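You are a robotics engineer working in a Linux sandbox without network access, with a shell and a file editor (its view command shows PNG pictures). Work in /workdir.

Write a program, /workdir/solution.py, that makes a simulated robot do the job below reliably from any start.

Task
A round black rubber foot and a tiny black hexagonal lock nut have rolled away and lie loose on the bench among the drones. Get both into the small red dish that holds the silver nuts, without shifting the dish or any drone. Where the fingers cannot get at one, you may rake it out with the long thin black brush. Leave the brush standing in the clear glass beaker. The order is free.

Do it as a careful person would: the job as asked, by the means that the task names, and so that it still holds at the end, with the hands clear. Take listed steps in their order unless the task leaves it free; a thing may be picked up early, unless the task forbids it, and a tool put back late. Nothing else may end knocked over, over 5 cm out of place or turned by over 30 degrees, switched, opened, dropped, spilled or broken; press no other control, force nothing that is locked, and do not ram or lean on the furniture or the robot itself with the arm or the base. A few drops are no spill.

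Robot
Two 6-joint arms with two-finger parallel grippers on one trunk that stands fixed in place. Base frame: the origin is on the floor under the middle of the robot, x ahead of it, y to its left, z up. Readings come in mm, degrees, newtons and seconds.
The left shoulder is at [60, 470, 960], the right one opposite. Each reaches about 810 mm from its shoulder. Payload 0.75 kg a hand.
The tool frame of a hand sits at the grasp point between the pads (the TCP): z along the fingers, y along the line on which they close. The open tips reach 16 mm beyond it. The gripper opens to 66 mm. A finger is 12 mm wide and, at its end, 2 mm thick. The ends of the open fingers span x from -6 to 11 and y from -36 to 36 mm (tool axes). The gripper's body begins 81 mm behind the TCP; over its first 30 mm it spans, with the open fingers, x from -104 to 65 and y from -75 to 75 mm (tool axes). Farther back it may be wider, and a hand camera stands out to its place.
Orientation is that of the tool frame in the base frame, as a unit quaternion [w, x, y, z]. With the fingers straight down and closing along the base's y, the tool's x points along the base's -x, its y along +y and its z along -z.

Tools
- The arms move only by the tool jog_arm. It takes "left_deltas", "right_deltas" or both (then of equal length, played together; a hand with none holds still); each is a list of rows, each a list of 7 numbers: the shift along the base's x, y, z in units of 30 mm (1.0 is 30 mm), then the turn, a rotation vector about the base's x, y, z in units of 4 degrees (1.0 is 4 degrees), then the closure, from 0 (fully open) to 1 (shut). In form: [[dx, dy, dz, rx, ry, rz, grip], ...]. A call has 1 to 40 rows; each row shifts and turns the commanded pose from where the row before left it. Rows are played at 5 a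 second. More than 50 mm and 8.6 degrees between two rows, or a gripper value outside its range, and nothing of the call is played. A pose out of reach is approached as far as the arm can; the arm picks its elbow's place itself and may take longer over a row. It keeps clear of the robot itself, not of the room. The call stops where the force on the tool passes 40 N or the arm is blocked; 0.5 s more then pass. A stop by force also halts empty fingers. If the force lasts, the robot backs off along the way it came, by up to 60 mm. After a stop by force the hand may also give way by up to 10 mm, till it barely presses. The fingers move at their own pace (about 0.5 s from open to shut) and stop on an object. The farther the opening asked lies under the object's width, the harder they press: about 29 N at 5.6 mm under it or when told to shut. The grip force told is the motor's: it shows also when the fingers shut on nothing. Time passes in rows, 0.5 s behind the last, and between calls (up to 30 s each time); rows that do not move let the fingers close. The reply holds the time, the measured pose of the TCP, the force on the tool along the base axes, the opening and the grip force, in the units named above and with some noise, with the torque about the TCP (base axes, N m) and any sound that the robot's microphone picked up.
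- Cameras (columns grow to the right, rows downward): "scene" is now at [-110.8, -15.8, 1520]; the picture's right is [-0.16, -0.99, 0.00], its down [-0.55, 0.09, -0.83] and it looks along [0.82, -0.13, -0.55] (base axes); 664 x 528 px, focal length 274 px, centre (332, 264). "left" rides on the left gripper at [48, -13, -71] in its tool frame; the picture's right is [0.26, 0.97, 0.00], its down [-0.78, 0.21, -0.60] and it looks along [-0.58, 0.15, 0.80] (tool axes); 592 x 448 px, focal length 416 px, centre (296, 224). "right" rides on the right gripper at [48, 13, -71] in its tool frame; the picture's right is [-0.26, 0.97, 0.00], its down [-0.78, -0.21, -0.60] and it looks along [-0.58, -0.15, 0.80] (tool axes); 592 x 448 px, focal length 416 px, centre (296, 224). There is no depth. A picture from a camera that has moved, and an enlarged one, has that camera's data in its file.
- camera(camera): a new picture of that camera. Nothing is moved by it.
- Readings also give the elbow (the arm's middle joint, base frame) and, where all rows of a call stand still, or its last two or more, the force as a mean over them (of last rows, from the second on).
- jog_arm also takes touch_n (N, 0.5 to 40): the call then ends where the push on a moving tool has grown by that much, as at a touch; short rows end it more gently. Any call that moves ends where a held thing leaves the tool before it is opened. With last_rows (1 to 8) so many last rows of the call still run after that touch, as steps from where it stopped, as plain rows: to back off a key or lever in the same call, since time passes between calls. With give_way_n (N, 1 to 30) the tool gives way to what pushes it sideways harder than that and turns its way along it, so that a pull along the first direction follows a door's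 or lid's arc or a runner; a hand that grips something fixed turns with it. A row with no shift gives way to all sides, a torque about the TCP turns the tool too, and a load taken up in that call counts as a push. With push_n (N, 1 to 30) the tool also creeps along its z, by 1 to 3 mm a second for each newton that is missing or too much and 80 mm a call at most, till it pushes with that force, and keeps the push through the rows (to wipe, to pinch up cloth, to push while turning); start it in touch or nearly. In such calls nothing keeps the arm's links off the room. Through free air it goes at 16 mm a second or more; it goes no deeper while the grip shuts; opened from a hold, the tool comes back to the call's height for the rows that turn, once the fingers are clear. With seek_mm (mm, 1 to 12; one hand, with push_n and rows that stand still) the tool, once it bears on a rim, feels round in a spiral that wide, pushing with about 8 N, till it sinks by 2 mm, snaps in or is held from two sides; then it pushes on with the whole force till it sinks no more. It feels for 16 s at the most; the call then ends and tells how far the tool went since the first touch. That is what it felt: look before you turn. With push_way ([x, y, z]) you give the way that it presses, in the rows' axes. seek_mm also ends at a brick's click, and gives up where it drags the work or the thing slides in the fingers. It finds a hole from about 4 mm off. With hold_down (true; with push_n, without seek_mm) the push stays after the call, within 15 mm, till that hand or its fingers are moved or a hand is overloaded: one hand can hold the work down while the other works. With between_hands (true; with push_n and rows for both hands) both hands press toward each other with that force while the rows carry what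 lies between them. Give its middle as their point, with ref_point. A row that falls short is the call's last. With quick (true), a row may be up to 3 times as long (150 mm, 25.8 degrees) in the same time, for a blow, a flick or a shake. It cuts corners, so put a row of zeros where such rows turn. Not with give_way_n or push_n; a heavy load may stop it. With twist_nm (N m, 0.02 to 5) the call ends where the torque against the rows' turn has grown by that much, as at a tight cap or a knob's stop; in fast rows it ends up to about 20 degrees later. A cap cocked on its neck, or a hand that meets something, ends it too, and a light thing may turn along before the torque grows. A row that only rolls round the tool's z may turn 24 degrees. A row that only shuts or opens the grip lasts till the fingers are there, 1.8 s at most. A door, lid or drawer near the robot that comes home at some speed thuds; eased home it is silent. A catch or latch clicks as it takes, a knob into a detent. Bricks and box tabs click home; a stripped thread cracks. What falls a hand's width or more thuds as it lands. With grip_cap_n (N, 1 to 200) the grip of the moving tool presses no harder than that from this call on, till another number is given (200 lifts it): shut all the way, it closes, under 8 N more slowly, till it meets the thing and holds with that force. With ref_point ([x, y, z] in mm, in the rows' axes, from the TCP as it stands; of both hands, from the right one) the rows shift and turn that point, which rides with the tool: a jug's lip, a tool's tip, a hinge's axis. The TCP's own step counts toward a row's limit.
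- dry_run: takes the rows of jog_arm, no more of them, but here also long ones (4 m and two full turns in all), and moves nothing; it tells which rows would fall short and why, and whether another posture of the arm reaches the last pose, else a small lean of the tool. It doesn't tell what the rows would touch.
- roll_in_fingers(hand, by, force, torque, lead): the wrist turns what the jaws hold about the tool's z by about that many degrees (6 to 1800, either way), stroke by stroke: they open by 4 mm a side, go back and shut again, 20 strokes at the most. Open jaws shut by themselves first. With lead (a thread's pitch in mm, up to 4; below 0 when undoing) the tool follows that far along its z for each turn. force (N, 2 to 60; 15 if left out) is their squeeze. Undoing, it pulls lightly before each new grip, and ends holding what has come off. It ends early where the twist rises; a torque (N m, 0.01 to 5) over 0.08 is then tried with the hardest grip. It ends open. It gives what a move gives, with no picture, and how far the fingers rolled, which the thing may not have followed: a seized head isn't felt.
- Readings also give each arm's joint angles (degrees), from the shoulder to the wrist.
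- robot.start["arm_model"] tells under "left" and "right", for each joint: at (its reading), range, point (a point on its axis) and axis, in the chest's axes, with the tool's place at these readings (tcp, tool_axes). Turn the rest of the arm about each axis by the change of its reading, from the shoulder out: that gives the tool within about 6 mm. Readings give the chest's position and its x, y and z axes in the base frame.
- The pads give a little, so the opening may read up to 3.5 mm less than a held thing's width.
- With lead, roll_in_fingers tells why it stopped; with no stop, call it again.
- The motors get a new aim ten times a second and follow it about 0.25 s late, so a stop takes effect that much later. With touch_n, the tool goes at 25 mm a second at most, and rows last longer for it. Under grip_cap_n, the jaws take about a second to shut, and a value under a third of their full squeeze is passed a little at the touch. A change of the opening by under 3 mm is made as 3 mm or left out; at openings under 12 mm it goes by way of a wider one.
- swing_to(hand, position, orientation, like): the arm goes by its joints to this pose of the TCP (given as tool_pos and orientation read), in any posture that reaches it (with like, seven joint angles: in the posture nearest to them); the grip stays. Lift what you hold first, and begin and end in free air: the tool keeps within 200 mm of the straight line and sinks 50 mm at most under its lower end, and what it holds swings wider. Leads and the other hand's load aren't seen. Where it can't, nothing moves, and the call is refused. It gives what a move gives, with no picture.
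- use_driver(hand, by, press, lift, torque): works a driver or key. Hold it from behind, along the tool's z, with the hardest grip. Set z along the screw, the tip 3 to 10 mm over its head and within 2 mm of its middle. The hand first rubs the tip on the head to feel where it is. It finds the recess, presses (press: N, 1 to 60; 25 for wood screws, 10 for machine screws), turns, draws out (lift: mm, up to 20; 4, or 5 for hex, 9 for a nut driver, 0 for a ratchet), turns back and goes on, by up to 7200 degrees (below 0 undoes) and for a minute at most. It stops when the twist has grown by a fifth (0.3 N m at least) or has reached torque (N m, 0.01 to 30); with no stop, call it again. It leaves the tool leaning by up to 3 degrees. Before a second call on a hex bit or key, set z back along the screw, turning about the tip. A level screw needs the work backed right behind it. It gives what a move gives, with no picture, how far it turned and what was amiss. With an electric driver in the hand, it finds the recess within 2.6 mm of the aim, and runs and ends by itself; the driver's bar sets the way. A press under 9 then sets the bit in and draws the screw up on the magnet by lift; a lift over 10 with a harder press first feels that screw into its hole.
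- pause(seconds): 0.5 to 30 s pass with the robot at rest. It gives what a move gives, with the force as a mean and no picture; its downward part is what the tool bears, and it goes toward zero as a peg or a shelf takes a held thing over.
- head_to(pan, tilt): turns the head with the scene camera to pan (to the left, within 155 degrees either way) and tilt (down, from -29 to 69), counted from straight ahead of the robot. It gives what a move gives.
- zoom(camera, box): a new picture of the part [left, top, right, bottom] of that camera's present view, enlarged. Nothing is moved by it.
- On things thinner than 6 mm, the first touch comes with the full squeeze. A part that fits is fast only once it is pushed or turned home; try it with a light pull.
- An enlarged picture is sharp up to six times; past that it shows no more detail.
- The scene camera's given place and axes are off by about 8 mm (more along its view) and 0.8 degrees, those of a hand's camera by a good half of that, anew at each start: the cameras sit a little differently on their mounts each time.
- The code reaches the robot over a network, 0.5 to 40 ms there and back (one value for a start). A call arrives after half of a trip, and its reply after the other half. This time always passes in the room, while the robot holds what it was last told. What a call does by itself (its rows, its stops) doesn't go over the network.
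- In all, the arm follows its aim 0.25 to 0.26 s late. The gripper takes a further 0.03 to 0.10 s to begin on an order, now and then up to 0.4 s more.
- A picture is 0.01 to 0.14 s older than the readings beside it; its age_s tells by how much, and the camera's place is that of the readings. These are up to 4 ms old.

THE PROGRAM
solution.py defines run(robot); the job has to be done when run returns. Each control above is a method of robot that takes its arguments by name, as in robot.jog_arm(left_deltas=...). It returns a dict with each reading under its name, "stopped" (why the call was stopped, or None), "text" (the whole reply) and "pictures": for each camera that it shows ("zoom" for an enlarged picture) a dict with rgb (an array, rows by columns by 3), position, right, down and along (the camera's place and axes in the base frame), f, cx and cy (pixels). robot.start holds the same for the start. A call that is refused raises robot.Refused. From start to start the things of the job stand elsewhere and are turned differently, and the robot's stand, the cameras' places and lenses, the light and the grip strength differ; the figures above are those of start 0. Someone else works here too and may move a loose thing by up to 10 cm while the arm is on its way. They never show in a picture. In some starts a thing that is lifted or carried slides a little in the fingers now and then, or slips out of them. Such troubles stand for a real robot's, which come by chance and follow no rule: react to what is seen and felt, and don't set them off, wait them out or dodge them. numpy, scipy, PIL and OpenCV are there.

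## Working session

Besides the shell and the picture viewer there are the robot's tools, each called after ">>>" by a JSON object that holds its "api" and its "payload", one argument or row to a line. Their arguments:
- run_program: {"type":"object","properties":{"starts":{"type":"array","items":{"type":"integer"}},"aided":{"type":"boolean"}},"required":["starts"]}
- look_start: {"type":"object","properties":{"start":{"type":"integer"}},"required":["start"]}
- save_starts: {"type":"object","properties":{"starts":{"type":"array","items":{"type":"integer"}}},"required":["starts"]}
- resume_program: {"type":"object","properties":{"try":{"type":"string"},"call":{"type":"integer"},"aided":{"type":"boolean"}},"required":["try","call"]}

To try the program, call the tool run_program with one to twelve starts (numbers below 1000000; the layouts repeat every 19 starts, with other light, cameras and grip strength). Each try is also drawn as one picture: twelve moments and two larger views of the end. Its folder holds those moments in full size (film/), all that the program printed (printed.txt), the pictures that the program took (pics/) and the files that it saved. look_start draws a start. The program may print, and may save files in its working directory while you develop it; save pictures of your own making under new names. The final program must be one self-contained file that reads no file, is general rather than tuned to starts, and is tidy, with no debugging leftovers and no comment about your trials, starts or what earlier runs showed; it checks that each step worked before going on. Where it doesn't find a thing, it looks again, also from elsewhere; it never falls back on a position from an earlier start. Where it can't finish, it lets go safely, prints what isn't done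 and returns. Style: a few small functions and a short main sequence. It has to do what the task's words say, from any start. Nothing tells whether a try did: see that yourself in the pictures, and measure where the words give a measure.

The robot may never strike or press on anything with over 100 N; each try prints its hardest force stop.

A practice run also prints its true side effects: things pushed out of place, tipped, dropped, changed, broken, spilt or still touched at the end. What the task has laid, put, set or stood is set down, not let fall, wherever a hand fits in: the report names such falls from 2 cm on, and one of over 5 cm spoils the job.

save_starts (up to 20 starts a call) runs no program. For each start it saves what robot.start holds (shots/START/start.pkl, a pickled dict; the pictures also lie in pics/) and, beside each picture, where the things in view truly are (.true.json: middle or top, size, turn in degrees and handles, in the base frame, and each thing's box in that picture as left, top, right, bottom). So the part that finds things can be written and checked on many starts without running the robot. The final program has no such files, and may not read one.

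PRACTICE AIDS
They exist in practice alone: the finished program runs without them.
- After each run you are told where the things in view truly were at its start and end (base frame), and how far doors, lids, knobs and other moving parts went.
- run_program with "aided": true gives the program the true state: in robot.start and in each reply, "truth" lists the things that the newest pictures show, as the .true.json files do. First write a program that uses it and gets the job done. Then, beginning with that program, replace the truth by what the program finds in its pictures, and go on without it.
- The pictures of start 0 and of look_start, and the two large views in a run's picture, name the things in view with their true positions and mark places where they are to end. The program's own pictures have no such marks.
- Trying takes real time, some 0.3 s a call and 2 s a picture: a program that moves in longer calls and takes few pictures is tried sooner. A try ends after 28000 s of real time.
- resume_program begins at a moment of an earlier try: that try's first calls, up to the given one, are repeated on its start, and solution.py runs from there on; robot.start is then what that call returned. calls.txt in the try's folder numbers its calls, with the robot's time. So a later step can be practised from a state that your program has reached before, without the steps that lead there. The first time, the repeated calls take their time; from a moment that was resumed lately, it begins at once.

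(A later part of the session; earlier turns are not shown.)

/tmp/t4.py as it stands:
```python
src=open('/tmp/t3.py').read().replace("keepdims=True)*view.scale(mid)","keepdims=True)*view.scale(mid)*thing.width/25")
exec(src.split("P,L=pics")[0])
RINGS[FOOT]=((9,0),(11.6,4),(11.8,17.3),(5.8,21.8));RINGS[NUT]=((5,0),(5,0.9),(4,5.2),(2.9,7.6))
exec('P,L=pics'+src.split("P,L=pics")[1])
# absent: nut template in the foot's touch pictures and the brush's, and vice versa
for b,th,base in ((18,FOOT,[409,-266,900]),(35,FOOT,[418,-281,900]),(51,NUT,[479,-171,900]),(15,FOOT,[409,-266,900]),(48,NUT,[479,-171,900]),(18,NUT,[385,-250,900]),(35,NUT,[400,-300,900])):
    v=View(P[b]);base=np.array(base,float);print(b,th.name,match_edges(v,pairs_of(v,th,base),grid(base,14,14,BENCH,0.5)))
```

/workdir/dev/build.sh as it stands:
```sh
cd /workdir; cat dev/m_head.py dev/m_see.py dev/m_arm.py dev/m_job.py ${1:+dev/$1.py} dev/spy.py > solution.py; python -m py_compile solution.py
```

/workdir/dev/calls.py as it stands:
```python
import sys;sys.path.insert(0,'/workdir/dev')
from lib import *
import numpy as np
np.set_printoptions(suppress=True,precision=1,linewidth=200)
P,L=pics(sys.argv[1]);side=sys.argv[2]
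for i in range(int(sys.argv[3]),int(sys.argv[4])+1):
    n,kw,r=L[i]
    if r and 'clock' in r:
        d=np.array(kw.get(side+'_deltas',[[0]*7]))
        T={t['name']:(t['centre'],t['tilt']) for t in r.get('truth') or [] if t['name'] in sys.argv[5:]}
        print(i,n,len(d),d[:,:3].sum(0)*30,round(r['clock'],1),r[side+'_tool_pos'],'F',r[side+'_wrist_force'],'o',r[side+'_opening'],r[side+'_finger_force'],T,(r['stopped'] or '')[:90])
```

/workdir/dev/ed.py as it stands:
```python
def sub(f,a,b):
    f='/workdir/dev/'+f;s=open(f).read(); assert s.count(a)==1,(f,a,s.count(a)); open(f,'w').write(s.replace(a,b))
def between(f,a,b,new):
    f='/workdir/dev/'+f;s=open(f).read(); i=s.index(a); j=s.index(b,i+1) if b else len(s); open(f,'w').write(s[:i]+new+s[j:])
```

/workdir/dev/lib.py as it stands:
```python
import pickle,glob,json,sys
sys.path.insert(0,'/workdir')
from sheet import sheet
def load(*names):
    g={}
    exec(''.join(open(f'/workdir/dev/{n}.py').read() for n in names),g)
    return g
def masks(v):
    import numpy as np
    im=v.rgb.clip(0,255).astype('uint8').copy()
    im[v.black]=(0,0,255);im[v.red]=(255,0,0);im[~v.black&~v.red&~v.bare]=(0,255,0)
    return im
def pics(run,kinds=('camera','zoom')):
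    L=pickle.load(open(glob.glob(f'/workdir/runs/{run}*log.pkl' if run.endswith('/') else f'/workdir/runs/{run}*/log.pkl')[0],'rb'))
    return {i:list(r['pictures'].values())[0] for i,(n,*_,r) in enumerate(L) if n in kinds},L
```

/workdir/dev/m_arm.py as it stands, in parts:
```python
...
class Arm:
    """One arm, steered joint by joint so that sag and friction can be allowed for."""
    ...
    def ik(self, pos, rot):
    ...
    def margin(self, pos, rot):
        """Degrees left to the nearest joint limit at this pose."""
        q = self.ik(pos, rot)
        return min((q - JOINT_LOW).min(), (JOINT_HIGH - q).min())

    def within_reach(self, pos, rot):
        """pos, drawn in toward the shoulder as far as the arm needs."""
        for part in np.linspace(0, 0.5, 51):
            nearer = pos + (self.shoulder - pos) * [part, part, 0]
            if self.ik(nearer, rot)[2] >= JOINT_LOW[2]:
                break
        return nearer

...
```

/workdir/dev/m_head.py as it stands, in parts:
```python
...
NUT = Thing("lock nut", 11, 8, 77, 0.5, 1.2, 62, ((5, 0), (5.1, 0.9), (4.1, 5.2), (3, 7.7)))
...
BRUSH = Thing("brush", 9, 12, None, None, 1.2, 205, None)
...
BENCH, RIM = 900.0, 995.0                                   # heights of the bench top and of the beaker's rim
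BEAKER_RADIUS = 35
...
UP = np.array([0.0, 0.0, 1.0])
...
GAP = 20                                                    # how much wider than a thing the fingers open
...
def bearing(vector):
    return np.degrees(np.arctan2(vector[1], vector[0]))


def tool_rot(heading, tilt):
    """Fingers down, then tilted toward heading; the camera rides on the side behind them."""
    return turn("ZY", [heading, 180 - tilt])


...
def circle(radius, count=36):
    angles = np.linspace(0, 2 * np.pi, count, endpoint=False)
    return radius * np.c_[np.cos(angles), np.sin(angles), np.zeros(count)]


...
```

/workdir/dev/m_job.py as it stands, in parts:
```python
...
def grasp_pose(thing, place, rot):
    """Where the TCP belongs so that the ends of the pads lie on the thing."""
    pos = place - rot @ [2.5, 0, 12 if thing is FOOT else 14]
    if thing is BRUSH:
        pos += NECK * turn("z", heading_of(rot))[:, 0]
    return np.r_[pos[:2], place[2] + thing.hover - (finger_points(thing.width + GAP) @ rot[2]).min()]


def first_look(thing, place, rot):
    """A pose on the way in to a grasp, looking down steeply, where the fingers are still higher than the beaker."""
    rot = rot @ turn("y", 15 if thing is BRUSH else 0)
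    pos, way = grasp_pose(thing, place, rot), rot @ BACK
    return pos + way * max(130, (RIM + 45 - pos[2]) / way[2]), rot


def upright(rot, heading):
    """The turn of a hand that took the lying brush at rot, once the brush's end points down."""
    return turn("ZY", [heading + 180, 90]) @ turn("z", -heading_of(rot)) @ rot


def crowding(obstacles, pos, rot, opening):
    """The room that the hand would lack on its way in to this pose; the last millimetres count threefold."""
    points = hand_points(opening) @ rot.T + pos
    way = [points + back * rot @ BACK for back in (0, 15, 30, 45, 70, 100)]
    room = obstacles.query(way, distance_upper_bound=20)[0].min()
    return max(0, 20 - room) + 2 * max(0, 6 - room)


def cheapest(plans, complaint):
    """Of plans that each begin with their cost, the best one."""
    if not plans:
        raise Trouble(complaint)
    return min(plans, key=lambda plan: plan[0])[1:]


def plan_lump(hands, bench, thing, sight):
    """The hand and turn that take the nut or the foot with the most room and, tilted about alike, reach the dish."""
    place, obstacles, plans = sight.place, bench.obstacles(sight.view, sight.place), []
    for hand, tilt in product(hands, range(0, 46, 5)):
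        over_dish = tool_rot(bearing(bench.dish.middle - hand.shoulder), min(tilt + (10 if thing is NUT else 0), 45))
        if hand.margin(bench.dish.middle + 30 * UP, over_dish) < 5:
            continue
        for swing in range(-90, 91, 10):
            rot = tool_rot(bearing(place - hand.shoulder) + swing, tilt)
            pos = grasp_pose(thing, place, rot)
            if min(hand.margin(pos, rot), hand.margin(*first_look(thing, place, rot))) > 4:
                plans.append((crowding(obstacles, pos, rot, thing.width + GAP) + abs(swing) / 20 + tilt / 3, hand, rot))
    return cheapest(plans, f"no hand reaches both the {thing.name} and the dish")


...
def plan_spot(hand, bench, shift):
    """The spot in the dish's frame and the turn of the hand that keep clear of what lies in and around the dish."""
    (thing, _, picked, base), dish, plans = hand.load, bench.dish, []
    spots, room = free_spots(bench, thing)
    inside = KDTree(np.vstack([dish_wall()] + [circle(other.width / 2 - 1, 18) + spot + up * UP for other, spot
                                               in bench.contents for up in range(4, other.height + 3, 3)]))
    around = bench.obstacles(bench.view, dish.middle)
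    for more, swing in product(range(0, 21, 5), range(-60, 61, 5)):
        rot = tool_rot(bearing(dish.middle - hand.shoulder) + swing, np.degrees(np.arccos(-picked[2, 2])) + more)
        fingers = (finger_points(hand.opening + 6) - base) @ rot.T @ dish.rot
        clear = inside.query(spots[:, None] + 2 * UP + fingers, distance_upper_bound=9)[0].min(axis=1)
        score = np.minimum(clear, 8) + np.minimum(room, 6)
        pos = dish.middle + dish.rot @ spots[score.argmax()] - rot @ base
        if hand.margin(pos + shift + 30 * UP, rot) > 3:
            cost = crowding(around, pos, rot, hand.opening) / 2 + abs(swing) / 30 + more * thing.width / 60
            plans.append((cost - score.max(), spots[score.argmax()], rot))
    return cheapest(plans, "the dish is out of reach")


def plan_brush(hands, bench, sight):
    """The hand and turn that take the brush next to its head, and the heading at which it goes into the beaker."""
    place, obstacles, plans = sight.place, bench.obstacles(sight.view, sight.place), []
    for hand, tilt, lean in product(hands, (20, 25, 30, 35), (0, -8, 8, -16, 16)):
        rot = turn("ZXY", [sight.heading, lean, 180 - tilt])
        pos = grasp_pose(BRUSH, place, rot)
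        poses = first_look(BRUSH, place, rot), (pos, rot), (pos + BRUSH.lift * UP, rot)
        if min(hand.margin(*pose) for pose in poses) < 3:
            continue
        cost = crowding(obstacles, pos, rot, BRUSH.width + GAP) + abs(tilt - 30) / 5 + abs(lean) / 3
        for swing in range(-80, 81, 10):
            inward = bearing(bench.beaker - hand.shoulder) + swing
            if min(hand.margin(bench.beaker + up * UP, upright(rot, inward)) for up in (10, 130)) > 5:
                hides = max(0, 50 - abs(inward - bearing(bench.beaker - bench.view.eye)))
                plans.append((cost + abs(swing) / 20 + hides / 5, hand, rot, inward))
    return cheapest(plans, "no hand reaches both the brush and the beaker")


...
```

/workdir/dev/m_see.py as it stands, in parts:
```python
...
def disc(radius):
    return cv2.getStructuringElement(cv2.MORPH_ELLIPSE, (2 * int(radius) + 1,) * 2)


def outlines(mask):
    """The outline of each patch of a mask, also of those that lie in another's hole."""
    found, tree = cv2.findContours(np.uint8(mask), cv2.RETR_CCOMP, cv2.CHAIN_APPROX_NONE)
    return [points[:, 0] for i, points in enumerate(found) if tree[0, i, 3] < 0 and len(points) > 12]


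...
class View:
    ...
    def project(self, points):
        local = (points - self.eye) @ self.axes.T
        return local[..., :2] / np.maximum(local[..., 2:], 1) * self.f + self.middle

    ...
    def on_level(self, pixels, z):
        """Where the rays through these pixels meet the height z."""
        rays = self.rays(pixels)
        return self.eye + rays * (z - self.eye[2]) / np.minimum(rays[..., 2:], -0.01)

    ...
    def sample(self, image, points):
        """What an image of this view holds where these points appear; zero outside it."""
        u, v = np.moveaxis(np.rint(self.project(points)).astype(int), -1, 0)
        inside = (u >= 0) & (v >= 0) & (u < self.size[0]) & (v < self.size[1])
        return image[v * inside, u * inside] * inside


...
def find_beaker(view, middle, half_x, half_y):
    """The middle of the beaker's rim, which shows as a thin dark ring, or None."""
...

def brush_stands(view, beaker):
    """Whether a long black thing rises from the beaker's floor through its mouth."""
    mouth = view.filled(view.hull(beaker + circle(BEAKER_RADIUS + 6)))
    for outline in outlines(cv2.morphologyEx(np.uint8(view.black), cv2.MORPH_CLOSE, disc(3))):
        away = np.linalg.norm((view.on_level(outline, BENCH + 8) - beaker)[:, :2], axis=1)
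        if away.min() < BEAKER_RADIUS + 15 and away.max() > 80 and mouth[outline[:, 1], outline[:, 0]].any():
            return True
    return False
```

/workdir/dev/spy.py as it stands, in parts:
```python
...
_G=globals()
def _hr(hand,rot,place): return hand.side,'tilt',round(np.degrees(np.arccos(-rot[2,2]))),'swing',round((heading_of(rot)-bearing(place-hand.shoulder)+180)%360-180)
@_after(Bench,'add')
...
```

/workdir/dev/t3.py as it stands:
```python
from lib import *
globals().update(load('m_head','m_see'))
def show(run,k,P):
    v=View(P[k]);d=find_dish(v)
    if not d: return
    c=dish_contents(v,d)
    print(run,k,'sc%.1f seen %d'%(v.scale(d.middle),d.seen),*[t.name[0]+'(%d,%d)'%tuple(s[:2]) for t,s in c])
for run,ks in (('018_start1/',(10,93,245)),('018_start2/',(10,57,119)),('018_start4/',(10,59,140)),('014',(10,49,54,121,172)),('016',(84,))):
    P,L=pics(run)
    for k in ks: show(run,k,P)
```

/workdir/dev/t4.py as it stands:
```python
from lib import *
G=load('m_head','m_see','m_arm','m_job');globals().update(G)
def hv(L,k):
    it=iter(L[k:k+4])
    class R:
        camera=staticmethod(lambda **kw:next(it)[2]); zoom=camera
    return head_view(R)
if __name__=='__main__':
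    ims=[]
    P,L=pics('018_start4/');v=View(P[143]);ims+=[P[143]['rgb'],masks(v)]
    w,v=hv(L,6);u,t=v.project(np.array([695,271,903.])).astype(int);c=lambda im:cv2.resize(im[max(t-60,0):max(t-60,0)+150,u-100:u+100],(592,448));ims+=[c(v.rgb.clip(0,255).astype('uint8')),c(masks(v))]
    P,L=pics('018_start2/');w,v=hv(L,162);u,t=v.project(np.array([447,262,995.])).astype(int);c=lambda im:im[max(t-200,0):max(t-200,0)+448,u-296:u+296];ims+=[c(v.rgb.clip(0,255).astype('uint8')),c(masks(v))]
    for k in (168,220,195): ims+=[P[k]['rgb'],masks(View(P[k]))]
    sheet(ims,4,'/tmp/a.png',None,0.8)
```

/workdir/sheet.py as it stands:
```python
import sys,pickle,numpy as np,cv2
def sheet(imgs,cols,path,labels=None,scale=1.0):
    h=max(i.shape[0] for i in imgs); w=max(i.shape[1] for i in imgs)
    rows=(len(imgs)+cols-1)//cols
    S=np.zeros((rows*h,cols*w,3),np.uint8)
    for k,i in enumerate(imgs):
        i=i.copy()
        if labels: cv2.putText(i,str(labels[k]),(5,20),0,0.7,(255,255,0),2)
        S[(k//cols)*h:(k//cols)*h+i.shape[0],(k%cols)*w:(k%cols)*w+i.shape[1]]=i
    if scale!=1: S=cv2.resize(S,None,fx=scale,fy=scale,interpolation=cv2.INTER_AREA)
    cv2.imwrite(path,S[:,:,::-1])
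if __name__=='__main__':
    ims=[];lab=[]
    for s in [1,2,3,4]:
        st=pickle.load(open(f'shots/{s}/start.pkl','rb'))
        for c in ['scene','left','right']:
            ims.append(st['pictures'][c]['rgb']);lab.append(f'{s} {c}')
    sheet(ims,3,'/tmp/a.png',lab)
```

```bash
cd /workdir; grep -v "mount\|track" runs/021_start6/dev.txt | cut -c1-200
```

```text
[10 8] contents s(1,17) s(25,14) s(21,-12) s(-1,-19) s(-22,16) s(-27,-17)
[10 8] bench scene beaker [501. 208. 995.] dish (([427.2,  61.3]), 319) sights [[[358.0, -257.0]], [[474.0, -53.0]], [[331.0, 147.0]]] placed ['s']
[10 8] plan lock nut 20.8 right tilt 20 swing -70
[13 14] locate lock nut [10.5 -7.5  0. ] ('true', [360.0, -263.0, 904.0], 0, ([ 8.6, -1.3, -4. ]))
Trouble: the lock nut is no longer before the fingers
[23 24] contents s(24,14) s(22,-12) s(1,17) s(-22,15) s(-1,-19) s(-28,-17)
[23 24] bench scene beaker [501. 208. 995.] dish (([427.3,  61.3]), 319) sights [[[331.0, -196.0]], [[474.0, -53.0]], [[331.0, 147.0]]] placed ['s']
[23 24] plan lock nut 7.2 right tilt 20 swing -10
[26 30] locate lock nut [ 6.5 -4.4  0. ] ('true', [333.0, -200.0, 904.0], 0, ([ 4.4, -0.3, -4. ]))
[38 44] touch 901.7 [-2.9, -1.9, 8.8] 
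[44 50] centred 901.7 [ 0.4 -1.2 -0.3]
[47 56] lifted lock nut 8.6 base [ 2.9 -0.  17.3] shift [ 1.8 -3.7  1.7]
[47 56] spot [12.  2.  0.] -6.8 right tilt 30 swing -10
[49 59] dish [4.9 3.2 0.8] twist [-0.5 -1.2  1.5] seen 182 ('true', [436.0, 61.0, 911.0], 0, ([-2. , -0.2, -8.5]))
[51 61] dish [-0.3  0.7 -0.4] twist [-0.5 -1.2  1.4] seen 166 ('true', [436.0, 61.0, 911.0], 0, ([-2.3, -0. , -9.4]))
[57 68] letting go lock nut 8.2 ('err', ([-0.6, -1.2]), 'z', 903.0, 'tilt', 11, 'dish', [436.0, 61.0])
[59 71] left lock nut ('err', ([-0.6, -1.2]), 'z', 902.0, 'tilt', 0, 'dish', [436.0, 61.0])
[67 78] contents l(9,2) s(22,-12) s(25,14) s(1,17) s(-1,-19) s(-21,15) s(-26,-17)
[67 78] bench scene beaker [501. 208. 995.] dish (([427. ,  61.1]), 319) sights [[], [[474.0, -53.0]], [[331.0, 147.0]]] placed ['l', 's']
[67 78] plan rubber foot 10.0 left tilt 30 swing 0
[70 84] locate rubber foot [ 5.8 -3.9  0. ] ('true', [481.0, -56.0, 911.0], 0, ([ -1.3,  -0.6, -11. ]))
[81 98] touch 903.4 [-13.1, 16.0, 0.1] 
Trouble: stopped in row 3 (left hand): the force on the tool passed its limit at 40 N (the readings are from after the stop); the commanded pose is now the measured one
[92 108] contents l(9,3) s(22,-12) s(1,17) s(-1,-18) s(24,14) s(-22,16) s(-27,-16)
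[92 108] bench scene beaker [501. 208. 995.] dish (([427.1,  61.1]), 319) sights [[], [[474.0, -53.0]], [[331.0, 147.0]]] placed ['l', 's']
[92 108] plan rubber foot 10.0 left tilt 30 swing 0
[95 115] locate rubber foot [ 6.4 -4.9  0. ] ('true', [481.0, -56.0, 911.0], 0, ([ -0.6,  -1.6, -11. ]))
[104 127] touch 903.4 [-10.5, 12.0, 1.0] 
Trouble: stopped in row 3 (left hand): the force on the tool passed its limit at 40 N (the readings are from after the stop); the commanded pose is now the measured one
[115 138] contents l(8,1) s(22,-12) s(1,17) s(25,14) s(-1,-19) s(-22,15) s(-26,-17)
[115 138] bench scene beaker [501. 208. 995.] dish (([427. ,  61.1]), 319) sights [[], [[474.0, -53.0]], [[331.0, 147.0]]] placed ['l', 's']
[115 138] plan rubber foot 10.0 left tilt 30 swing 0
[118 144] locate rubber foot [ 6.1 -4.1  0. ] ('true', [481.0, -56.0, 911.0], 0, ([ -1. ,  -0.8, -11. ]))
[130 159] touch 903.3 [-10.0, 12.5, 1.8] 
Trouble: stopped in row 2 (left hand): the force on the tool passed its limit at 40 N (the readings are from after the stop); the commanded pose is now the measured one
[142 171] contents l(9,3) s(25,14) s(1,17) s(-1,-18) s(21,-12) s(-22,16) s(-27,-17)
[142 171] bench scene beaker [501. 208. 995.] dish (([427. ,  61.1]), 319) sights [[], [[474.0, -53.0]], [[331.0, 147.0]]] placed ['l', 's']
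[142 171] plan brush 1.0 left tilt 30 swing -40 inward -51
[145 177] locate brush [ 3.3 -8.8  0. ] ('true', [347.0, 102.0, 906.0], 90, ([-12.2,  36.3,  -6. ]))
[147 180] locate brush [8.4 0.1 0. ] ('true', [347.0, 102.0, 906.0], 90, ([-3.8, 36.4, -6. ]))
[154 189] touch 906.2 [1.0, 1.7, 7.9] 
[159 194] centred 906.2 [-0.6 -1.7  0.1]
[162 201] lifted brush 5.9 base [22.6 -0.   6.1] shift [10.4 -2.1  6.2]
[165 209] end [ 501.5  207.6 1024.3] expected [ 500.3  207.6 1022.8] ('brush-beaker', ([-15., -13., 164.]), [1028.0, 1194.0], 'tilt', 88, 'beaker', [517.0, 209.0, 947.0], 0)
[177 223] touch 1007.1 [-1.8, -0.3, 2.8] ('brush-beaker', ([-19., -16.,  39.]), [903.0, 1068.0], 'tilt', 88, 'beaker', [517.0, 209.0, 947.0], 0)
[178 225] letting go brush 5.9 ('brush-beaker', ([ -6., -28.,  38.]), [903.0, 1066.0], 'tilt', 88, 'beaker', [517.0, 209.0, 947.0], 0)
[180 228] released ('brush-beaker', ([ -2., -24.,  25.]), [894.0, 1049.0], 'tilt', 60, 'beaker', [517.0, 209.0, 947.0], 0)
[188 235] contents l(9,3) s(22,-12) s(25,14) s(1,17) s(-1,-19) s(-21,15) s(-28,-17)
[188 235] bench scene beaker [501. 207. 995.] dish (([426.9,  61.2]), 316) sights [[], [[474.0, -53.0]], [[640.0, 206.0]]] placed ['l', 's']
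[188 235] plan rubber foot 10.0 left tilt 30 swing 0
[191 242] locate rubber foot [ 6.7 -4.7  0. ] ('true', [481.0, -56.0, 911.0], 0, ([ -0.4,  -1.5, -11. ]))
[203 256] touch 903.2 [6.4, -7.5, 9.3] 
Trouble: stopped in row 3 (left hand): the force on the tool passed its limit at 40 N (the readings are from after the stop); the commanded pose is now the measured one
[214 267] contents l(9,3) s(22,-12) s(25,14) s(-1,-18) s(-21,16) s(1,17) s(-26,-17)
[214 267] bench scene beaker [501. 207. 995.] dish (([427. ,  61.1]), 322) sights [[], [[474.0, -53.0]], [[640.0, 206.0]]] placed ['b', 'l', 's']
[214 267] plan rubber foot 10.0 left tilt 30 swing 0
[217 274] locate rubber foot [ 5.8 -3.7  0. ] ('true', [481.0, -56.0, 911.0], 0, ([ -1.3,  -0.4, -11. ]))
[227 286] touch 903.2 [1.9, -3.8, 6.3] 
[236 295] centred 903.2 [0.7 0.5 0.5]
[239 301] lifted rubber foot 20.5 base [ 8.3  0.  25.5] shift [5.5 3.6 3.2]
[239 301] spot [-11.  -1.   0.] -5.3 left tilt 30 swing -5
[241 304] dish [ 1.1 -0.9 -1.7] twist [-0.8  1.2  1.5] seen 156 ('true', [436.0, 61.0, 911.0], 0, ([-2.5,  2.8, -9.4]))
[243 305] dish [ 1.2  1.9 -0.3] twist [-1.5  1.7  1.5] seen 209 ('true', [436.0, 61.0, 911.0], 0, ([-1.2,  4.3, -9.4]))
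[248 311] letting go rubber foot 20.5 ('err', ([-0.9, -2.8]), 'z', 904.0, 'tilt', 1, 'dish', [436.0, 61.0])
[250 314] left rubber foot ('err', ([-0.9, -2.8]), 'z', 902.0, 'tilt', 0, 'dish', [436.0, 61.0])
[258 321] contents r(-10,-4) s(-21,15) s(25,14) s(1,17) s(22,-12) s(-26,-17)
[258 321] bench scene beaker [501. 207. 995.] dish (([426.9,  61.1]), 316) sights [[], [], [[640.0, 206.0]]] placed ['r', 'b', 'l', 's']
All done.
```

```bash
cd /workdir; grep -v "mount\|track\|touch\|contents" runs/021_start3/dev.txt | cut -c1-190
```

```text
[10 7] bench scene beaker [436. 410. 995.] dish (([454. ,  78.5]), 286) sights [[[369.0, -208.0]], [[325.0, 12.0]], [[341.0, 209.0]]] placed ['s']
[10 7] plan lock nut 21.2 right tilt 25 swing -70
[13 14] locate lock nut [-19.3   2.6   0. ] ('true', [360.0, -213.0, 904.0], 0, ([-10.7,   7.1,  -4. ]))
[31 34] centred 901.0 [0.8 0.2 0. ]
[34 40] lifted lock nut 8.4 base [ 3.2 -0.  17.8] shift [-14.3  -0.7   1. ]
[34 40] spot [-22.  -2.   0.] -6.4 right tilt 35 swing -10
[36 44] dish [ 5.7 -9.9  7.4] twist [ 1.6  1.5 -4.9] seen 213 ('true', [449.0, 69.0, 911.0], 0, ([-3.6, -1.2, -2.6]))
[38 46] dish [ 4.4 -3.8  0.2] twist [ 1.   0.9 -6.4] seen 181 ('true', [449.0, 69.0, 911.0], 0, ([-2.9, -2.9, -3. ]))
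[44 53] letting go lock nut 8.4 ('err', ([4.3, 4.1]), 'z', 908.0, 'tilt', 9, 'dish', [450.0, 70.0])
[46 56] left lock nut ('err', ([10.7, -5.1]), 'z', 901.0, 'tilt', 98, 'dish', [451.0, 69.0])
[54 63] bench scene beaker [437. 410. 995.] dish (([455.8,  78.8]), 284) sights [[], [[325.0, 12.0]], [[342.0, 209.0]]] placed ['l', 's']
[54 63] plan rubber foot 1.7 left tilt 5 swing 0
[57 69] locate rubber foot [2.8 1.6 0. ] ('true', [320.0, 4.0, 911.0], 0, ([  8.1,   9.2, -11. ]))
[75 88] centred 901.3 [ 1.   1.7 -0.6]
[78 94] lifted rubber foot 20.6 base [ 2.2  0.  24.9] shift [-3.6 -5.3  1.3]
[78 94] spot [ 9. -1.  0.] -3.3 left tilt 5 swing -5
[80 97] dish [ 1.9  4.5 -3.3] twist [ 1.3 -0.  -1.3] seen 230 ('true', [451.0, 69.0, 911.0], 0, ([  3.1,   9. , -12.9]))
[82 98] dish [-2.7 -1.5 -1.3] twist [ 1.6 -0.2 -2. ] seen 248 ('true', [451.0, 69.0, 911.0], 0, ([  1.1,   5.9, -13.5]))
[87 104] letting go rubber foot 20.6 ('err', ([ 0.9, -1.8]), 'z', 902.0, 'tilt', 1, 'dish', [451.0, 69.0])
[89 107] left rubber foot ('err', ([ 0.9, -1.8]), 'z', 902.0, 'tilt', 0, 'dish', [451.0, 69.0])
[97 113] bench scene beaker [437. 410. 995.] dish (([455.9,  78.9]), 281) sights [[], [], [[342.0, 209.0]]] placed ['r', 'l', 's']
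[97 113] plan brush 1.0 left tilt 30 swing -47 inward -29
[100 119] locate brush [-2.1  4.3  0. ] ('true', [347.0, 152.0, 906.0], 90, ([-7.5, 61.5, -6. ]))
[102 122] locate brush [-5.9 -7.9  0. ] ('true', [347.0, 152.0, 906.0], 90, ([-13.4,  53.6,  -6. ]))
[118 140] centred 896.4 [ 0.1 -0.2 -0.4]
[121 147] lifted brush 6.3 base [22.8 -0.   7. ] shift [-7.9 -7.9 -3.6]
[124 155] end [ 438.6  416.5 1024.9] expected [ 437.7  411.1 1019.2] ('brush-beaker', ([ -4.,   4., 158.]), [1022.0, 1187.0], 'tilt', 92, 'beaker', [434.0, 396.0, 947.0], 0)
[132 166] letting go brush 6.3 ('brush-beaker', ([ 10., -10.,  39.]), [904.0, 1068.0], 'tilt', 91, 'beaker', [434.0, 396.0, 947.0], 0)
[134 169] released ('brush-beaker', ([ 13., -21.,  24.]), [894.0, 1047.0], 'tilt', 58, 'beaker', [434.0, 396.0, 947.0], 0)
[142 177] bench scene beaker [437. 410. 995.] dish (([455.8,  78.8]), 281) sights [[], [], []] placed ['r', 'l', 's']
[145 180] bench left beaker [437. 410. 995.] dish (([455.8,  78.8]), 281) sights [[], [], []] placed ['r', 'l', 's']
[148 183] bench left beaker [437. 410. 995.] dish (([455.8,  78.8]), 281) sights [[], [], []] placed ['r', 'l', 's']
[150 186] bench left beaker [437. 410. 995.] dish (([455.8,  78.8]), 281) sights [[], [], []] placed ['r', 'l', 's']
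[152 189] bench left beaker [437. 410. 995.] dish (([455.8,  78.8]), 281) sights [[], [], []] placed ['r', 'l', 's']
[154 192] bench left beaker [437. 410. 995.] dish (([455.8,  78.8]), 281) sights [[], [], []] placed ['r', 'l', 's']
[159 200] bench right beaker [437. 410. 995.] dish (([455.8,  78.8]), 281) sights [[], [], []] placed ['r', 'l', 's']
[162 202] bench right beaker [437. 410. 995.] dish (([455.8,  78.8]), 281) sights [[], [], []] placed ['r', 'l', 's']
[164 206] bench right beaker [437. 410. 995.] dish (([455.8,  78.8]), 281) sights [[], [], []] placed ['r', 'l', 's']
[166 209] bench right beaker [437. 410. 995.] dish (([455.8,  78.8]), 281) sights [[], [], []] placed ['r', 'l', 's']
[168 211] bench right beaker [437. 410. 995.] dish (([455.8,  78.8]), 281) sights [[], [], []] placed ['r', 'l', 's']
Trouble: the brush or its goal is nowhere in sight
[175 216] bench scene beaker [437. 410. 995.] dish (([455.8,  78.8]), 281) sights [[], [], []] placed ['r', 'l', 's']
[178 219] bench left beaker [437. 410. 995.] dish (([455.8,  78.8]), 281) sights [[], [], []] placed ['r', 'l', 's']
[181 222] bench left beaker [437. 410. 995.] dish (([455.8,  78.8]), 281) sights [[], [[638.0, -285.0]], []] placed ['r', 'l', 's']
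[183 225] bench left beaker [437. 410. 995.] dish (([455.8,  78.8]), 281) sights [[], [[638.0, -285.0]], []] placed ['r', 'l', 's']
[185 228] bench left beaker [437. 410. 995.] dish (([455.8,  78.8]), 281) sights [[], [[638.0, -285.0]], []] placed ['r', 'l', 's']
[187 231] bench left beaker [437. 410. 995.] dish (([455.8,  78.8]), 281) sights [[], [[638.0, -285.0]], []] placed ['r', 'l', 's']
[192 238] bench right beaker [437. 410. 995.] dish (([455.8,  78.8]), 281) sights [[], [[638.0, -285.0]], []] placed ['r', 'l', 's']
[195 241] bench right beaker [437. 410. 995.] dish (([455.8,  78.8]), 281) sights [[], [[638.0, -285.0]], []] placed ['r', 'l', 's']
[197 244] bench right beaker [437. 410. 995.] dish (([455.8,  78.8]), 281) sights [[], [[638.0, -285.0]], []] placed ['r', 'l', 's']
[199 248] bench right beaker [437. 410. 995.] dish (([455.8,  78.8]), 281) sights [[], [[638.0, -285.0]], []] placed ['r', 'l', 's']
[201 250] bench right beaker [437. 410. 995.] dish (([455.8,  78.8]), 281) sights [[], [[638.0, -285.0]], []] placed ['r', 'l', 's']
Trouble: the brush or its goal is nowhere in sight
[208 255] bench scene beaker [436. 409. 995.] dish (([455.8,  78.8]), 281) sights [[], [], []] placed ['r', 'l', 's']
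[211 259] bench left beaker [436. 409. 995.] dish (([455.8,  78.8]), 281) sights [[], [], []] placed ['r', 'l', 's']
[214 261] bench left beaker [436. 409. 995.] dish (([455.8,  78.8]), 281) sights [[], [], []] placed ['r', 'l', 's']
[216 264] bench left beaker [436. 409. 995.] dish (([455.8,  78.8]), 281) sights [[], [], []] placed ['r', 'l', 's']
[218 268] bench left beaker [436. 409. 995.] dish (([455.8,  78.8]), 281) sights [[], [], []] placed ['r', 'l', 's']
[220 270] bench left beaker [436. 409. 995.] dish (([455.8,  78.8]), 281) sights [[], [], []] placed ['r', 'l', 's']
[225 278] bench right beaker [436. 409. 995.] dish (([455.8,  78.8]), 281) sights [[], [], []] placed ['r', 'l', 's']
[228 280] bench right beaker [436. 409. 995.] dish (([455.8,  78.8]), 281) sights [[], [], []] placed ['r', 'l', 's']
[230 283] bench right beaker [436. 409. 995.] dish (([455.8,  78.8]), 281) sights [[], [], []] placed ['r', 'l', 's']
[232 286] bench right beaker [436. 409. 995.] dish (([455.8,  78.8]), 281) sights [[], [], []] placed ['r', 'l', 's']
[234 289] bench right beaker [436. 409. 995.] dish (([455.8,  78.8]), 281) sights [[], [], []] placed ['r', 'l', 's']
Trouble: the brush or its goal is nowhere in sight
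[241 293] bench scene beaker [436. 409. 995.] dish (([455.8,  78.8]), 279) sights [[], [], []] placed ['r', 'l', 's']
[244 297] bench left beaker [436. 409. 995.] dish (([455.8,  78.8]), 279) sights [[], [], []] placed ['r', 'l', 's']
[247 300] bench left beaker [436. 409. 995.] dish (([455.8,  78.8]), 279) sights [[], [], []] placed ['r', 'l', 's']
[249 303] bench left beaker [436. 409. 995.] dish (([455.8,  78.8]), 279) sights [[], [], []] placed ['r', 'l', 's']
[251 306] bench left beaker [436. 409. 995.] dish (([455.8,  78.8]), 279) sights [[], [], []] placed ['r', 'l', 's']
[253 308] bench left beaker [436. 409. 995.] dish (([455.8,  78.8]), 279) sights [[], [], []] placed ['r', 'l', 's']
[258 316] bench right beaker [436. 409. 995.] dish (([455.8,  78.8]), 279) sights [[], [], []] placed ['r', 'l', 's']
[261 318] bench right beaker [436. 409. 995.] dish (([455.8,  78.8]), 279) sights [[], [], []] placed ['r', 'l', 's']
[263 322] bench right beaker [436. 409. 995.] dish (([455.8,  78.8]), 279) sights [[], [], []] placed ['r', 'l', 's']
[265 324] bench right beaker [436. 409. 995.] dish (([455.8,  78.8]), 279) sights [[], [], []] placed ['r', 'l', 's']
[267 327] bench right beaker [436. 409. 995.] dish (([455.8,  78.8]), 279) sights [[], [], []] placed ['r', 'l', 's']
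Trouble: the brush or its goal is nowhere in sight
[274 332] bench scene beaker [436. 409. 995.] dish (([455.8,  78.8]), 281) sights [[], [], []] placed ['r', 'l', 's']
[277 335] bench left beaker [436. 409. 995.] dish (([455.8,  78.8]), 281) sights [[], [], []] placed ['r', 'l', 's']
[280 338] bench left beaker [436. 409. 995.] dish (([455.8,  78.8]), 281) sights [[], [], []] placed ['r', 'l', 's']
[282 341] bench left beaker [436. 409. 995.] dish (([455.8,  78.8]), 281) sights [[], [], []] placed ['r', 'l', 's']
[284 344] bench left beaker [436. 409. 995.] dish (([455.8,  78.8]), 281) sights [[], [], []] placed ['r', 'l', 's']
[286 346] bench left beaker [436. 409. 995.] dish (([455.8,  78.8]), 281) sights [[], [], []] placed ['r', 'l', 's']
[291 354] bench right beaker [436. 409. 995.] dish (([455.8,  78.8]), 281) sights [[], [], []] placed ['r', 'l', 's']
[294 356] bench right beaker [436. 409. 995.] dish (([455.8,  78.8]), 281) sights [[], [], []] placed ['r', 'l', 's']
[296 360] bench right beaker [436. 409. 995.] dish (([455.8,  78.8]), 281) sights [[], [], []] placed ['r', 'l', 's']
[298 363] bench right beaker [436. 409. 995.] dish (([455.8,  78.8]), 281) sights [[], [], []] placed ['r', 'l', 's']
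[300 365] bench right beaker [436. 409. 995.] dish (([455.8,  78.8]), 281) sights [[], [], []] placed ['r', 'l', 's']
Trouble: the brush or its goal is nowhere in sight
[307 370] bench scene beaker [437. 410. 995.] dish (([455.8,  78.8]), 279) sights [[], [], []] placed ['r', 'l', 's']
Not done: brush
```

```bash
cd /workdir/dev; python calls.py 021_start6/ left 71 86 | cut -c1-170; python calls.py 021_start6/ left 226 236 | cut -c1-170; cat > /tmp/s.py <<'E'
import sys;sys.path.insert(0,'/workdir/dev')
from lib import *
globals().update(load('m_head','m_see'))
from t4 import hv
P,L=pics('021_start3/');w,v=hv(L,138);u,t=v.project(np.array([437,410,975.])).astype(int);print(u,t,v.size)
c=lambda im:cv2.copyMakeBorder(im,300,300,300,300,0)[t+300-224:t+300+224,u+300-296:u+300+296];ims=[c(v.rgb.clip(0,255).astype('uint8')),c(masks(v))]
P,L=pics('021_start6/');ks=[k for k in P if 70<k<90];print(ks)
ims+=[P[k]['rgb'] for k in ks[:2]]
sheet(ims,4,'/tmp/a.png',None,0.7)
print(L[85][2]['text'])
E
python /tmp/s.py
```

```text
71 jog_arm 9 [ 63.4 -70.6 -73. ] 87.2 [456.2, -24.3, 958.5] F [-18.5, 22.2, -5.7] o 44.9 0.1 {} 
73 jog_arm 6 [ 23.  -24.8 -21. ] 89.8 [479.1, -49.9, 937.7] F [-23.7, 27.6, -5.7] o 44.9 0.0 {} 
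74 jog_arm 4 [  0.1   0.5 -12.1] 91.2 [480.2, -50.7, 929.2] F [-5.5, 5.6, 3.2] o 44.9 0.1 {} 
75 jog_arm 2 [ 0.   0.  -3.8] 92.1 [480.9, -50.7, 926.3] F [6.1, -7.1, 6.7] o 44.9 0.0 {} 
76 jog_arm 2 [ 0.   0.  -0.9] 93.1 [480.9, -50.9, 924.7] F [6.0, -7.7, 7.0] o 44.9 0.0 {} 
77 jog_arm 2 [ 0.  0. -2.] 94.0 [481.0, -50.7, 922.7] F [-0.8, 0.4, 4.0] o 44.9 0.1 {} 
78 jog_arm 2 [ 0.  0. -2.] 95.0 [481.1, -51.1, 921.9] F [0.5, -1.4, 5.0] o 44.9 0.1 {} 
79 jog_arm 2 [ 0.  0. -2.] 95.9 [481.3, -51.1, 920.7] F [15.8, -19.6, 14.9] o 44.9 0.2 {} 
80 jog_arm 2 [ 0.  0. -2.] 96.9 [481.6, -51.4, 920.7] F [14.5, -17.5, 13.8] o 44.9 0.0 {} 
81 jog_arm 2 [0. 0. 4.] 97.8 [481.4, -51.2, 920.8] F [-13.1, 16.0, 0.1] o 44.9 0.0 {} 
83 jog_arm 4 [ 2.7 -0.8 12.2] 100.1 [482.8, -51.4, 927.8] F [-23.2, 27.8, -5.3] o 44.9 0.1 {} 
84 jog_arm 3 [-6.   5.3 31.2] 101.2 [478.6, -47.2, 934.7] F [-22.1, 27.0, -5.6] o 44.9 0.1 {} stopped in row 3 (left hand): the force on the tool passed its limit at 40 N
85 jog_arm 8 [-34.7  45.8 161.3] 103.4 [449.1, -6.4, 1068.0] F [-1.2, 2.1, -10.2] o 44.9 0.0 {} 
86 jog_arm 19 [-196.2  437.4  142.7] 107.7 [255.8, 431.4, 1247.0] F [8.2, -3.3, 13.5] o 66.0 0.1 {} 
226 jog_arm 2 [ 0.  0. -2.] 285.6 [480.7, -51.5, 920.5] F [15.2, -18.9, 14.7] o 44.9 0.1 {} 
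227 jog_arm 2 [0.  0.  2.7] 286.5 [480.7, -51.4, 920.6] F [1.9, -3.8, 6.3] o 44.9 0.0 {} 
229 jog_arm 4 [ 1.5 -0.8 10.9] 288.7 [481.6, -50.5, 928.5] F [-24.6, 28.1, -5.0] o 44.9 0.0 {} 
230 jog_arm 3 [-4.8  6.5 31.1] 289.8 [479.0, -45.2, 934.0] F [24.3, -30.2, 2.3] o 44.9 0.1 {} 
231 jog_arm 2 [-3.9 -0.4  2.1] 290.9 [476.2, -42.6, 933.0] F [10.1, -11.3, -3.3] o 44.9 0.0 {} 
232 jog_arm 2 [ 0.9 -2.2  4.4] 291.8 [476.2, -44.8, 936.6] F [1.5, -1.0, -6.7] o 44.9 0.0 {} 
233 jog_arm 2 [ 0.3 -0.5 -5. ] 292.8 [476.9, -46.2, 934.9] F [25.0, -31.3, 2.9] o 44.9 0.1 {} 
234 jog_arm 2 [ 0.   0.  -5.3] 293.8 [476.6, -46.6, 930.6] F [23.8, -29.9, 2.6] o 44.9 0.0 {} 
235 jog_arm 2 [ 0.  0. -1.] 294.7 [476.2, -45.9, 929.1] F [23.4, -30.6, 1.8] o 44.9 0.1 {} 
514 204 [1992  528]
[72, 82, 88, 89]
clock: 103.4
left_tool_pos: [449.1, -6.4, 1068.0]
left_orientation: [0.235, 0.416, 0.872, -0.11]
left_wrist_force: [-1.2, 2.1, -10.2]
left_moment: [-0.34, -0.18, 0.03]
left_opening: 44.9
left_finger_force: 0.0
left_joint angles: [50.8, 35.9, 0.0, 40.1, -0.2, 74.0, -0.2]
left_elbow: [202.1, 296.2, 1167.8]
right_tool_pos: [259.4, -432.4, 1228.9]
right_orientation: [0.128, -0.001, 0.992, -0.001]
right_wrist_force: [-0.4, -1.1, -0.9]
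right_moment: [0.1, -0.29, 0.07]
right_opening: 66.0
right_finger_force: 0.0
right_joint angles: [14.2, -29.0, 0.0, 84.2, -3.9, 110.5, 12.3]
right_elbow: [-29.9, -493.0, 1251.1]
left joints allow a turn about the tool's z of: [170.0, -170.0]
chest position: [-0.1, -0.2, 960.1]
chest axes: [[1.0, 0.0, 0.0], [0.0, 1.0, 0.0], [0.0, 0.0, 1.0]]
head pan, tilt: [0.0, 47.0]
stops so far: 1, the hardest at 40 N
```

View /tmp/a.png

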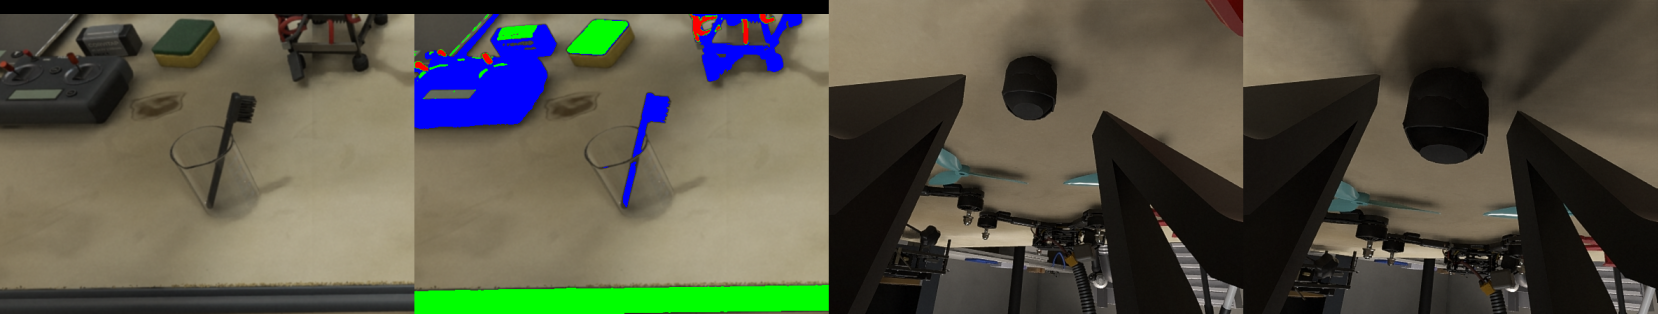

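```bash
cd /workdir/dev; cat > t8.py <<'E'
from lib import *
import numpy as np,os
rows={}
for d in sorted(glob.glob('/workdir/runs/0[12]*')):
    if int(os.path.basename(d)[:3])<int(sys.argv[1]) or not os.path.exists(d+'/log.pkl'): continue
    L=pickle.load(open(d+'/log.pkl','rb'));r={}
    for n,kw,rep in L:
        if n=='jog_arm':
            s='left' if 'left_deltas' in kw else 'right'
            b=int(rep[s+'_joint angles'][3]//8*8);f=np.linalg.norm(rep[s+'_wrist_force']);r[b]=max(r.get(b,0),f)
    print(os.path.basename(d),*[f'{b}:{r[b]:.0f}' for b in sorted(r) if b<90])
E
python t8.py 18; cat > /tmp/s.py <<'E'
import sys;sys.path.insert(0,'/workdir/dev')
from lib import *
globals().update(load('m_head','m_see','m_arm'))
from t4 import hv
P,L=pics('021_start3/');w,view=hv(L,138);beaker=np.array([437,410,995.])
for outline in outlines(cv2.morphologyEx(np.uint8(view.black), cv2.MORPH_CLOSE, disc(3))):
    away = np.linalg.norm((view.on_level(outline, BENCH + 8) - beaker)[:, :2], axis=1)
    if away.min()<100: print(away.min(),away.max(),view.on_level(outline, BENCH + 8)[away.argmin()])
class R: start=L[0][2]
a=Arm(R,'left');print(a.crook,a.upper,a.fore,a.hand)
E
python /tmp/s.py
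```

```text
018_start1 16:23 24:31 32:38 40:33 48:31 56:27 64:21 72:23 80:21 88:20
018_start2 24:33 32:35 40:30 48:29 56:26 64:23 72:20 80:17 88:18
018_start4 24:8 32:34 40:36 48:30 56:25 64:27 80:17 88:19
019_start4 24:37 32:33 40:34 48:28 56:26 80:18 88:19
019_start5 24:35 32:31 40:39 48:31 56:27 64:25 72:24 80:20 88:20
019_start7 24:9 32:34 40:37 48:32 56:29 64:23 72:22 80:23 88:21
019_start8 24:33 32:36 40:34 48:31 56:14 64:21 72:24 80:21 88:20
020_start10 40:35 48:34 64:23 72:20 80:16 88:18
020_start11 40:8 48:29 56:13 64:25 72:23 80:21 88:16
020_start12 32:30 40:34 48:28 56:23 64:24 72:22 80:16 88:9
020_start8 32:34 40:33 48:30 64:25 72:21 80:18 88:18
020_start9 32:12 40:34 48:31 56:21 64:24 72:23 80:22 88:8
021_start12 32:30 40:32 48:29 56:23 64:23 72:19 80:14 88:11
021_start3 32:29 40:32 48:25 56:26 64:25 72:21 80:16 88:16
021_start6 32:38 40:40 48:34 64:23 72:25 80:17 88:20
16.946113078543377 70.9794790924179 [431.37439834 425.98509789 908.        ]
81.23084048257854 224.53957149236973 [509.21384105 447.19691663 908.        ]
11.222571409917059 305.8541155518428 300.0509956657368 199.70673498908346
```

```bash
cd /workdir/dev; cat > /tmp/e.py <<'E'
import sys;sys.path.insert(0,'/workdir/dev')
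from ed import *
between('m_see.py','def brush_stands(',None,'''def brush_stands(view, beaker):
    """Whether a black rod runs from the beaker's floor to its rim."""
    floor = np.vstack([circle(radius) for radius in range(4, 29, 4)]) + [*beaker[:2], BENCH + 6]
    rods = np.linspace(floor[:, None], beaker + circle(BEAKER_RADIUS - 4, 72), 20)
    return view.sample(view.black, rods).mean(axis=0).max() > 0.8
''')
sub('m_arm.py','''    def within_reach(self''','''    def strain(self, pos, rot):
        """A cost for stretching the arm, whose friction then reads as a force near the one that stops it."""
        return max(0, 58 - self.ik(pos, rot)[2]) / 2

    def within_reach(self''')
between('m_job.py','''    for hand, tilt in product(hands, range(0, 46, 5)):''','''    return cheapest(plans, f"no hand reaches both the {thing.name}''','''    for hand, tilt in product(hands, range(0, 46, 5)):
        outward, more = bearing(bench.dish.middle - hand.shoulder), 10 if thing is NUT else 0
        over_dish = bench.dish.middle + 30 * UP, tool_rot(outward, tilt + more)
        for swing in range(-90, 91, 10) if hand.margin(*over_dish) > 5 else []:
            rot = tool_rot(bearing(place - hand.shoulder) + swing, tilt)
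            pos = grasp_pose(thing, place, rot)
            if min(hand.margin(pos, rot), hand.margin(*first_look(thing, place, rot))) > 4:
                cost = crowding(obstacles, pos, rot, thing.width + GAP) + abs(swing) / 20 + tilt / 3
                plans.append((cost + hand.strain(pos, rot) + hand.strain(*over_dish) / 2, hand, rot))
''')
sub('m_job.py','plans.append((cost - score.max(), spots','plans.append((cost + hand.strain(pos + shift, rot) - score.max(), spots')
sub('m_job.py','''            if min(hand.margin(bench.beaker + up * UP, upright(rot, inward)) for up in (10, 130)) > 5:
                hides = max(0, 50 - abs(inward - bearing(bench.beaker - bench.view.eye)))
                plans.append((cost + abs(swing) / 20 + hides / 5, hand, rot, inward))
''','''            low, high = ((bench.beaker + up * UP, upright(rot, inward)) for up in (10, 130))
            if min(hand.margin(*low), hand.margin(*high)) > 5:
                hides = max(0, 50 - abs(inward - bearing(bench.beaker - bench.view.eye)))
                plans.append((cost + hand.strain(*high) + abs(swing) / 20 + hides / 5, hand, rot, inward))
''')
sub('m_job.py','''        cost = crowding(obstacles, pos, rot, BRUSH.width + GAP) + abs(tilt - 30) / 5 + abs(lean) / 3
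''','''        cost = crowding(obstacles, pos, rot, BRUSH.width + GAP) + hand.strain(pos, rot)
        cost += abs(tilt - 30) / 5 + abs(lean) / 3
''')
E
python /tmp/e.py; cat > t9.py <<'E'
from lib import *
G=load('m_head','m_see','m_arm','m_job');globals().update(G)
from t4 import hv
for run in sys.argv[1:]:
    P,L=pics(run);out=[];ks=[k for k,e in enumerate(L) if e[0]=='camera' and e[1]['camera']=='scene']
    for k in ks[:1]+ks[-2:]:
        view=hv(L,k)[1];beaker=find_beaker(view,[500,150],230,400)
        floor = np.vstack([circle(radius) for radius in range(4, 29, 4)]) + [*beaker[:2], BENCH + 6]
        rods = np.linspace(floor[:, None], beaker + circle(BEAKER_RADIUS - 4, 72), 20)
        out.append('%.2f'%view.sample(view.black, rods).mean(axis=0).max())
    print(run,*out,end=' | ')
E
python t9.py 018_start1/ 018_start2/ 019_start4/ 019_start5/ 019_start7/ 020_start8/ 020_start9/ 020_start10/ 020_start11/ 020_start12/ 021_start12/ 021_start3/ 021_start6/
```

```text
018_start1/ 0.40 0.40 1.00 | 018_start2/ 0.10 1.00 1.00 | 019_start4/ 0.15 0.15 0.15 | 019_start5/ 0.05 1.00 1.00 | 019_start7/ 0.05 0.00 1.00 | 020_start8/ 0.10 0.10 1.00 | 020_start9/ 0.00 0.00 1.00 | 020_start10/ 0.05 0.05 1.00 | 020_start11/ 0.05 0.05 1.00 | 020_start12/ 0.00 1.00 1.00 | 021_start12/ 0.00 0.00 1.00 | 021_start3/ 0.05 0.95 0.95 | 021_start6/ 0.10 1.00 1.00 | 
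```

```bash
cd /workdir/dev; sed -i "s/,'swing',round((heading_of(rot)-bearing(place-hand.shoulder)+180)%360-180)/&,'elbow',round(hand.ik(place+10*UP,rot)[2])/" spy.py; sh build.sh
```

```text
(no output)
```

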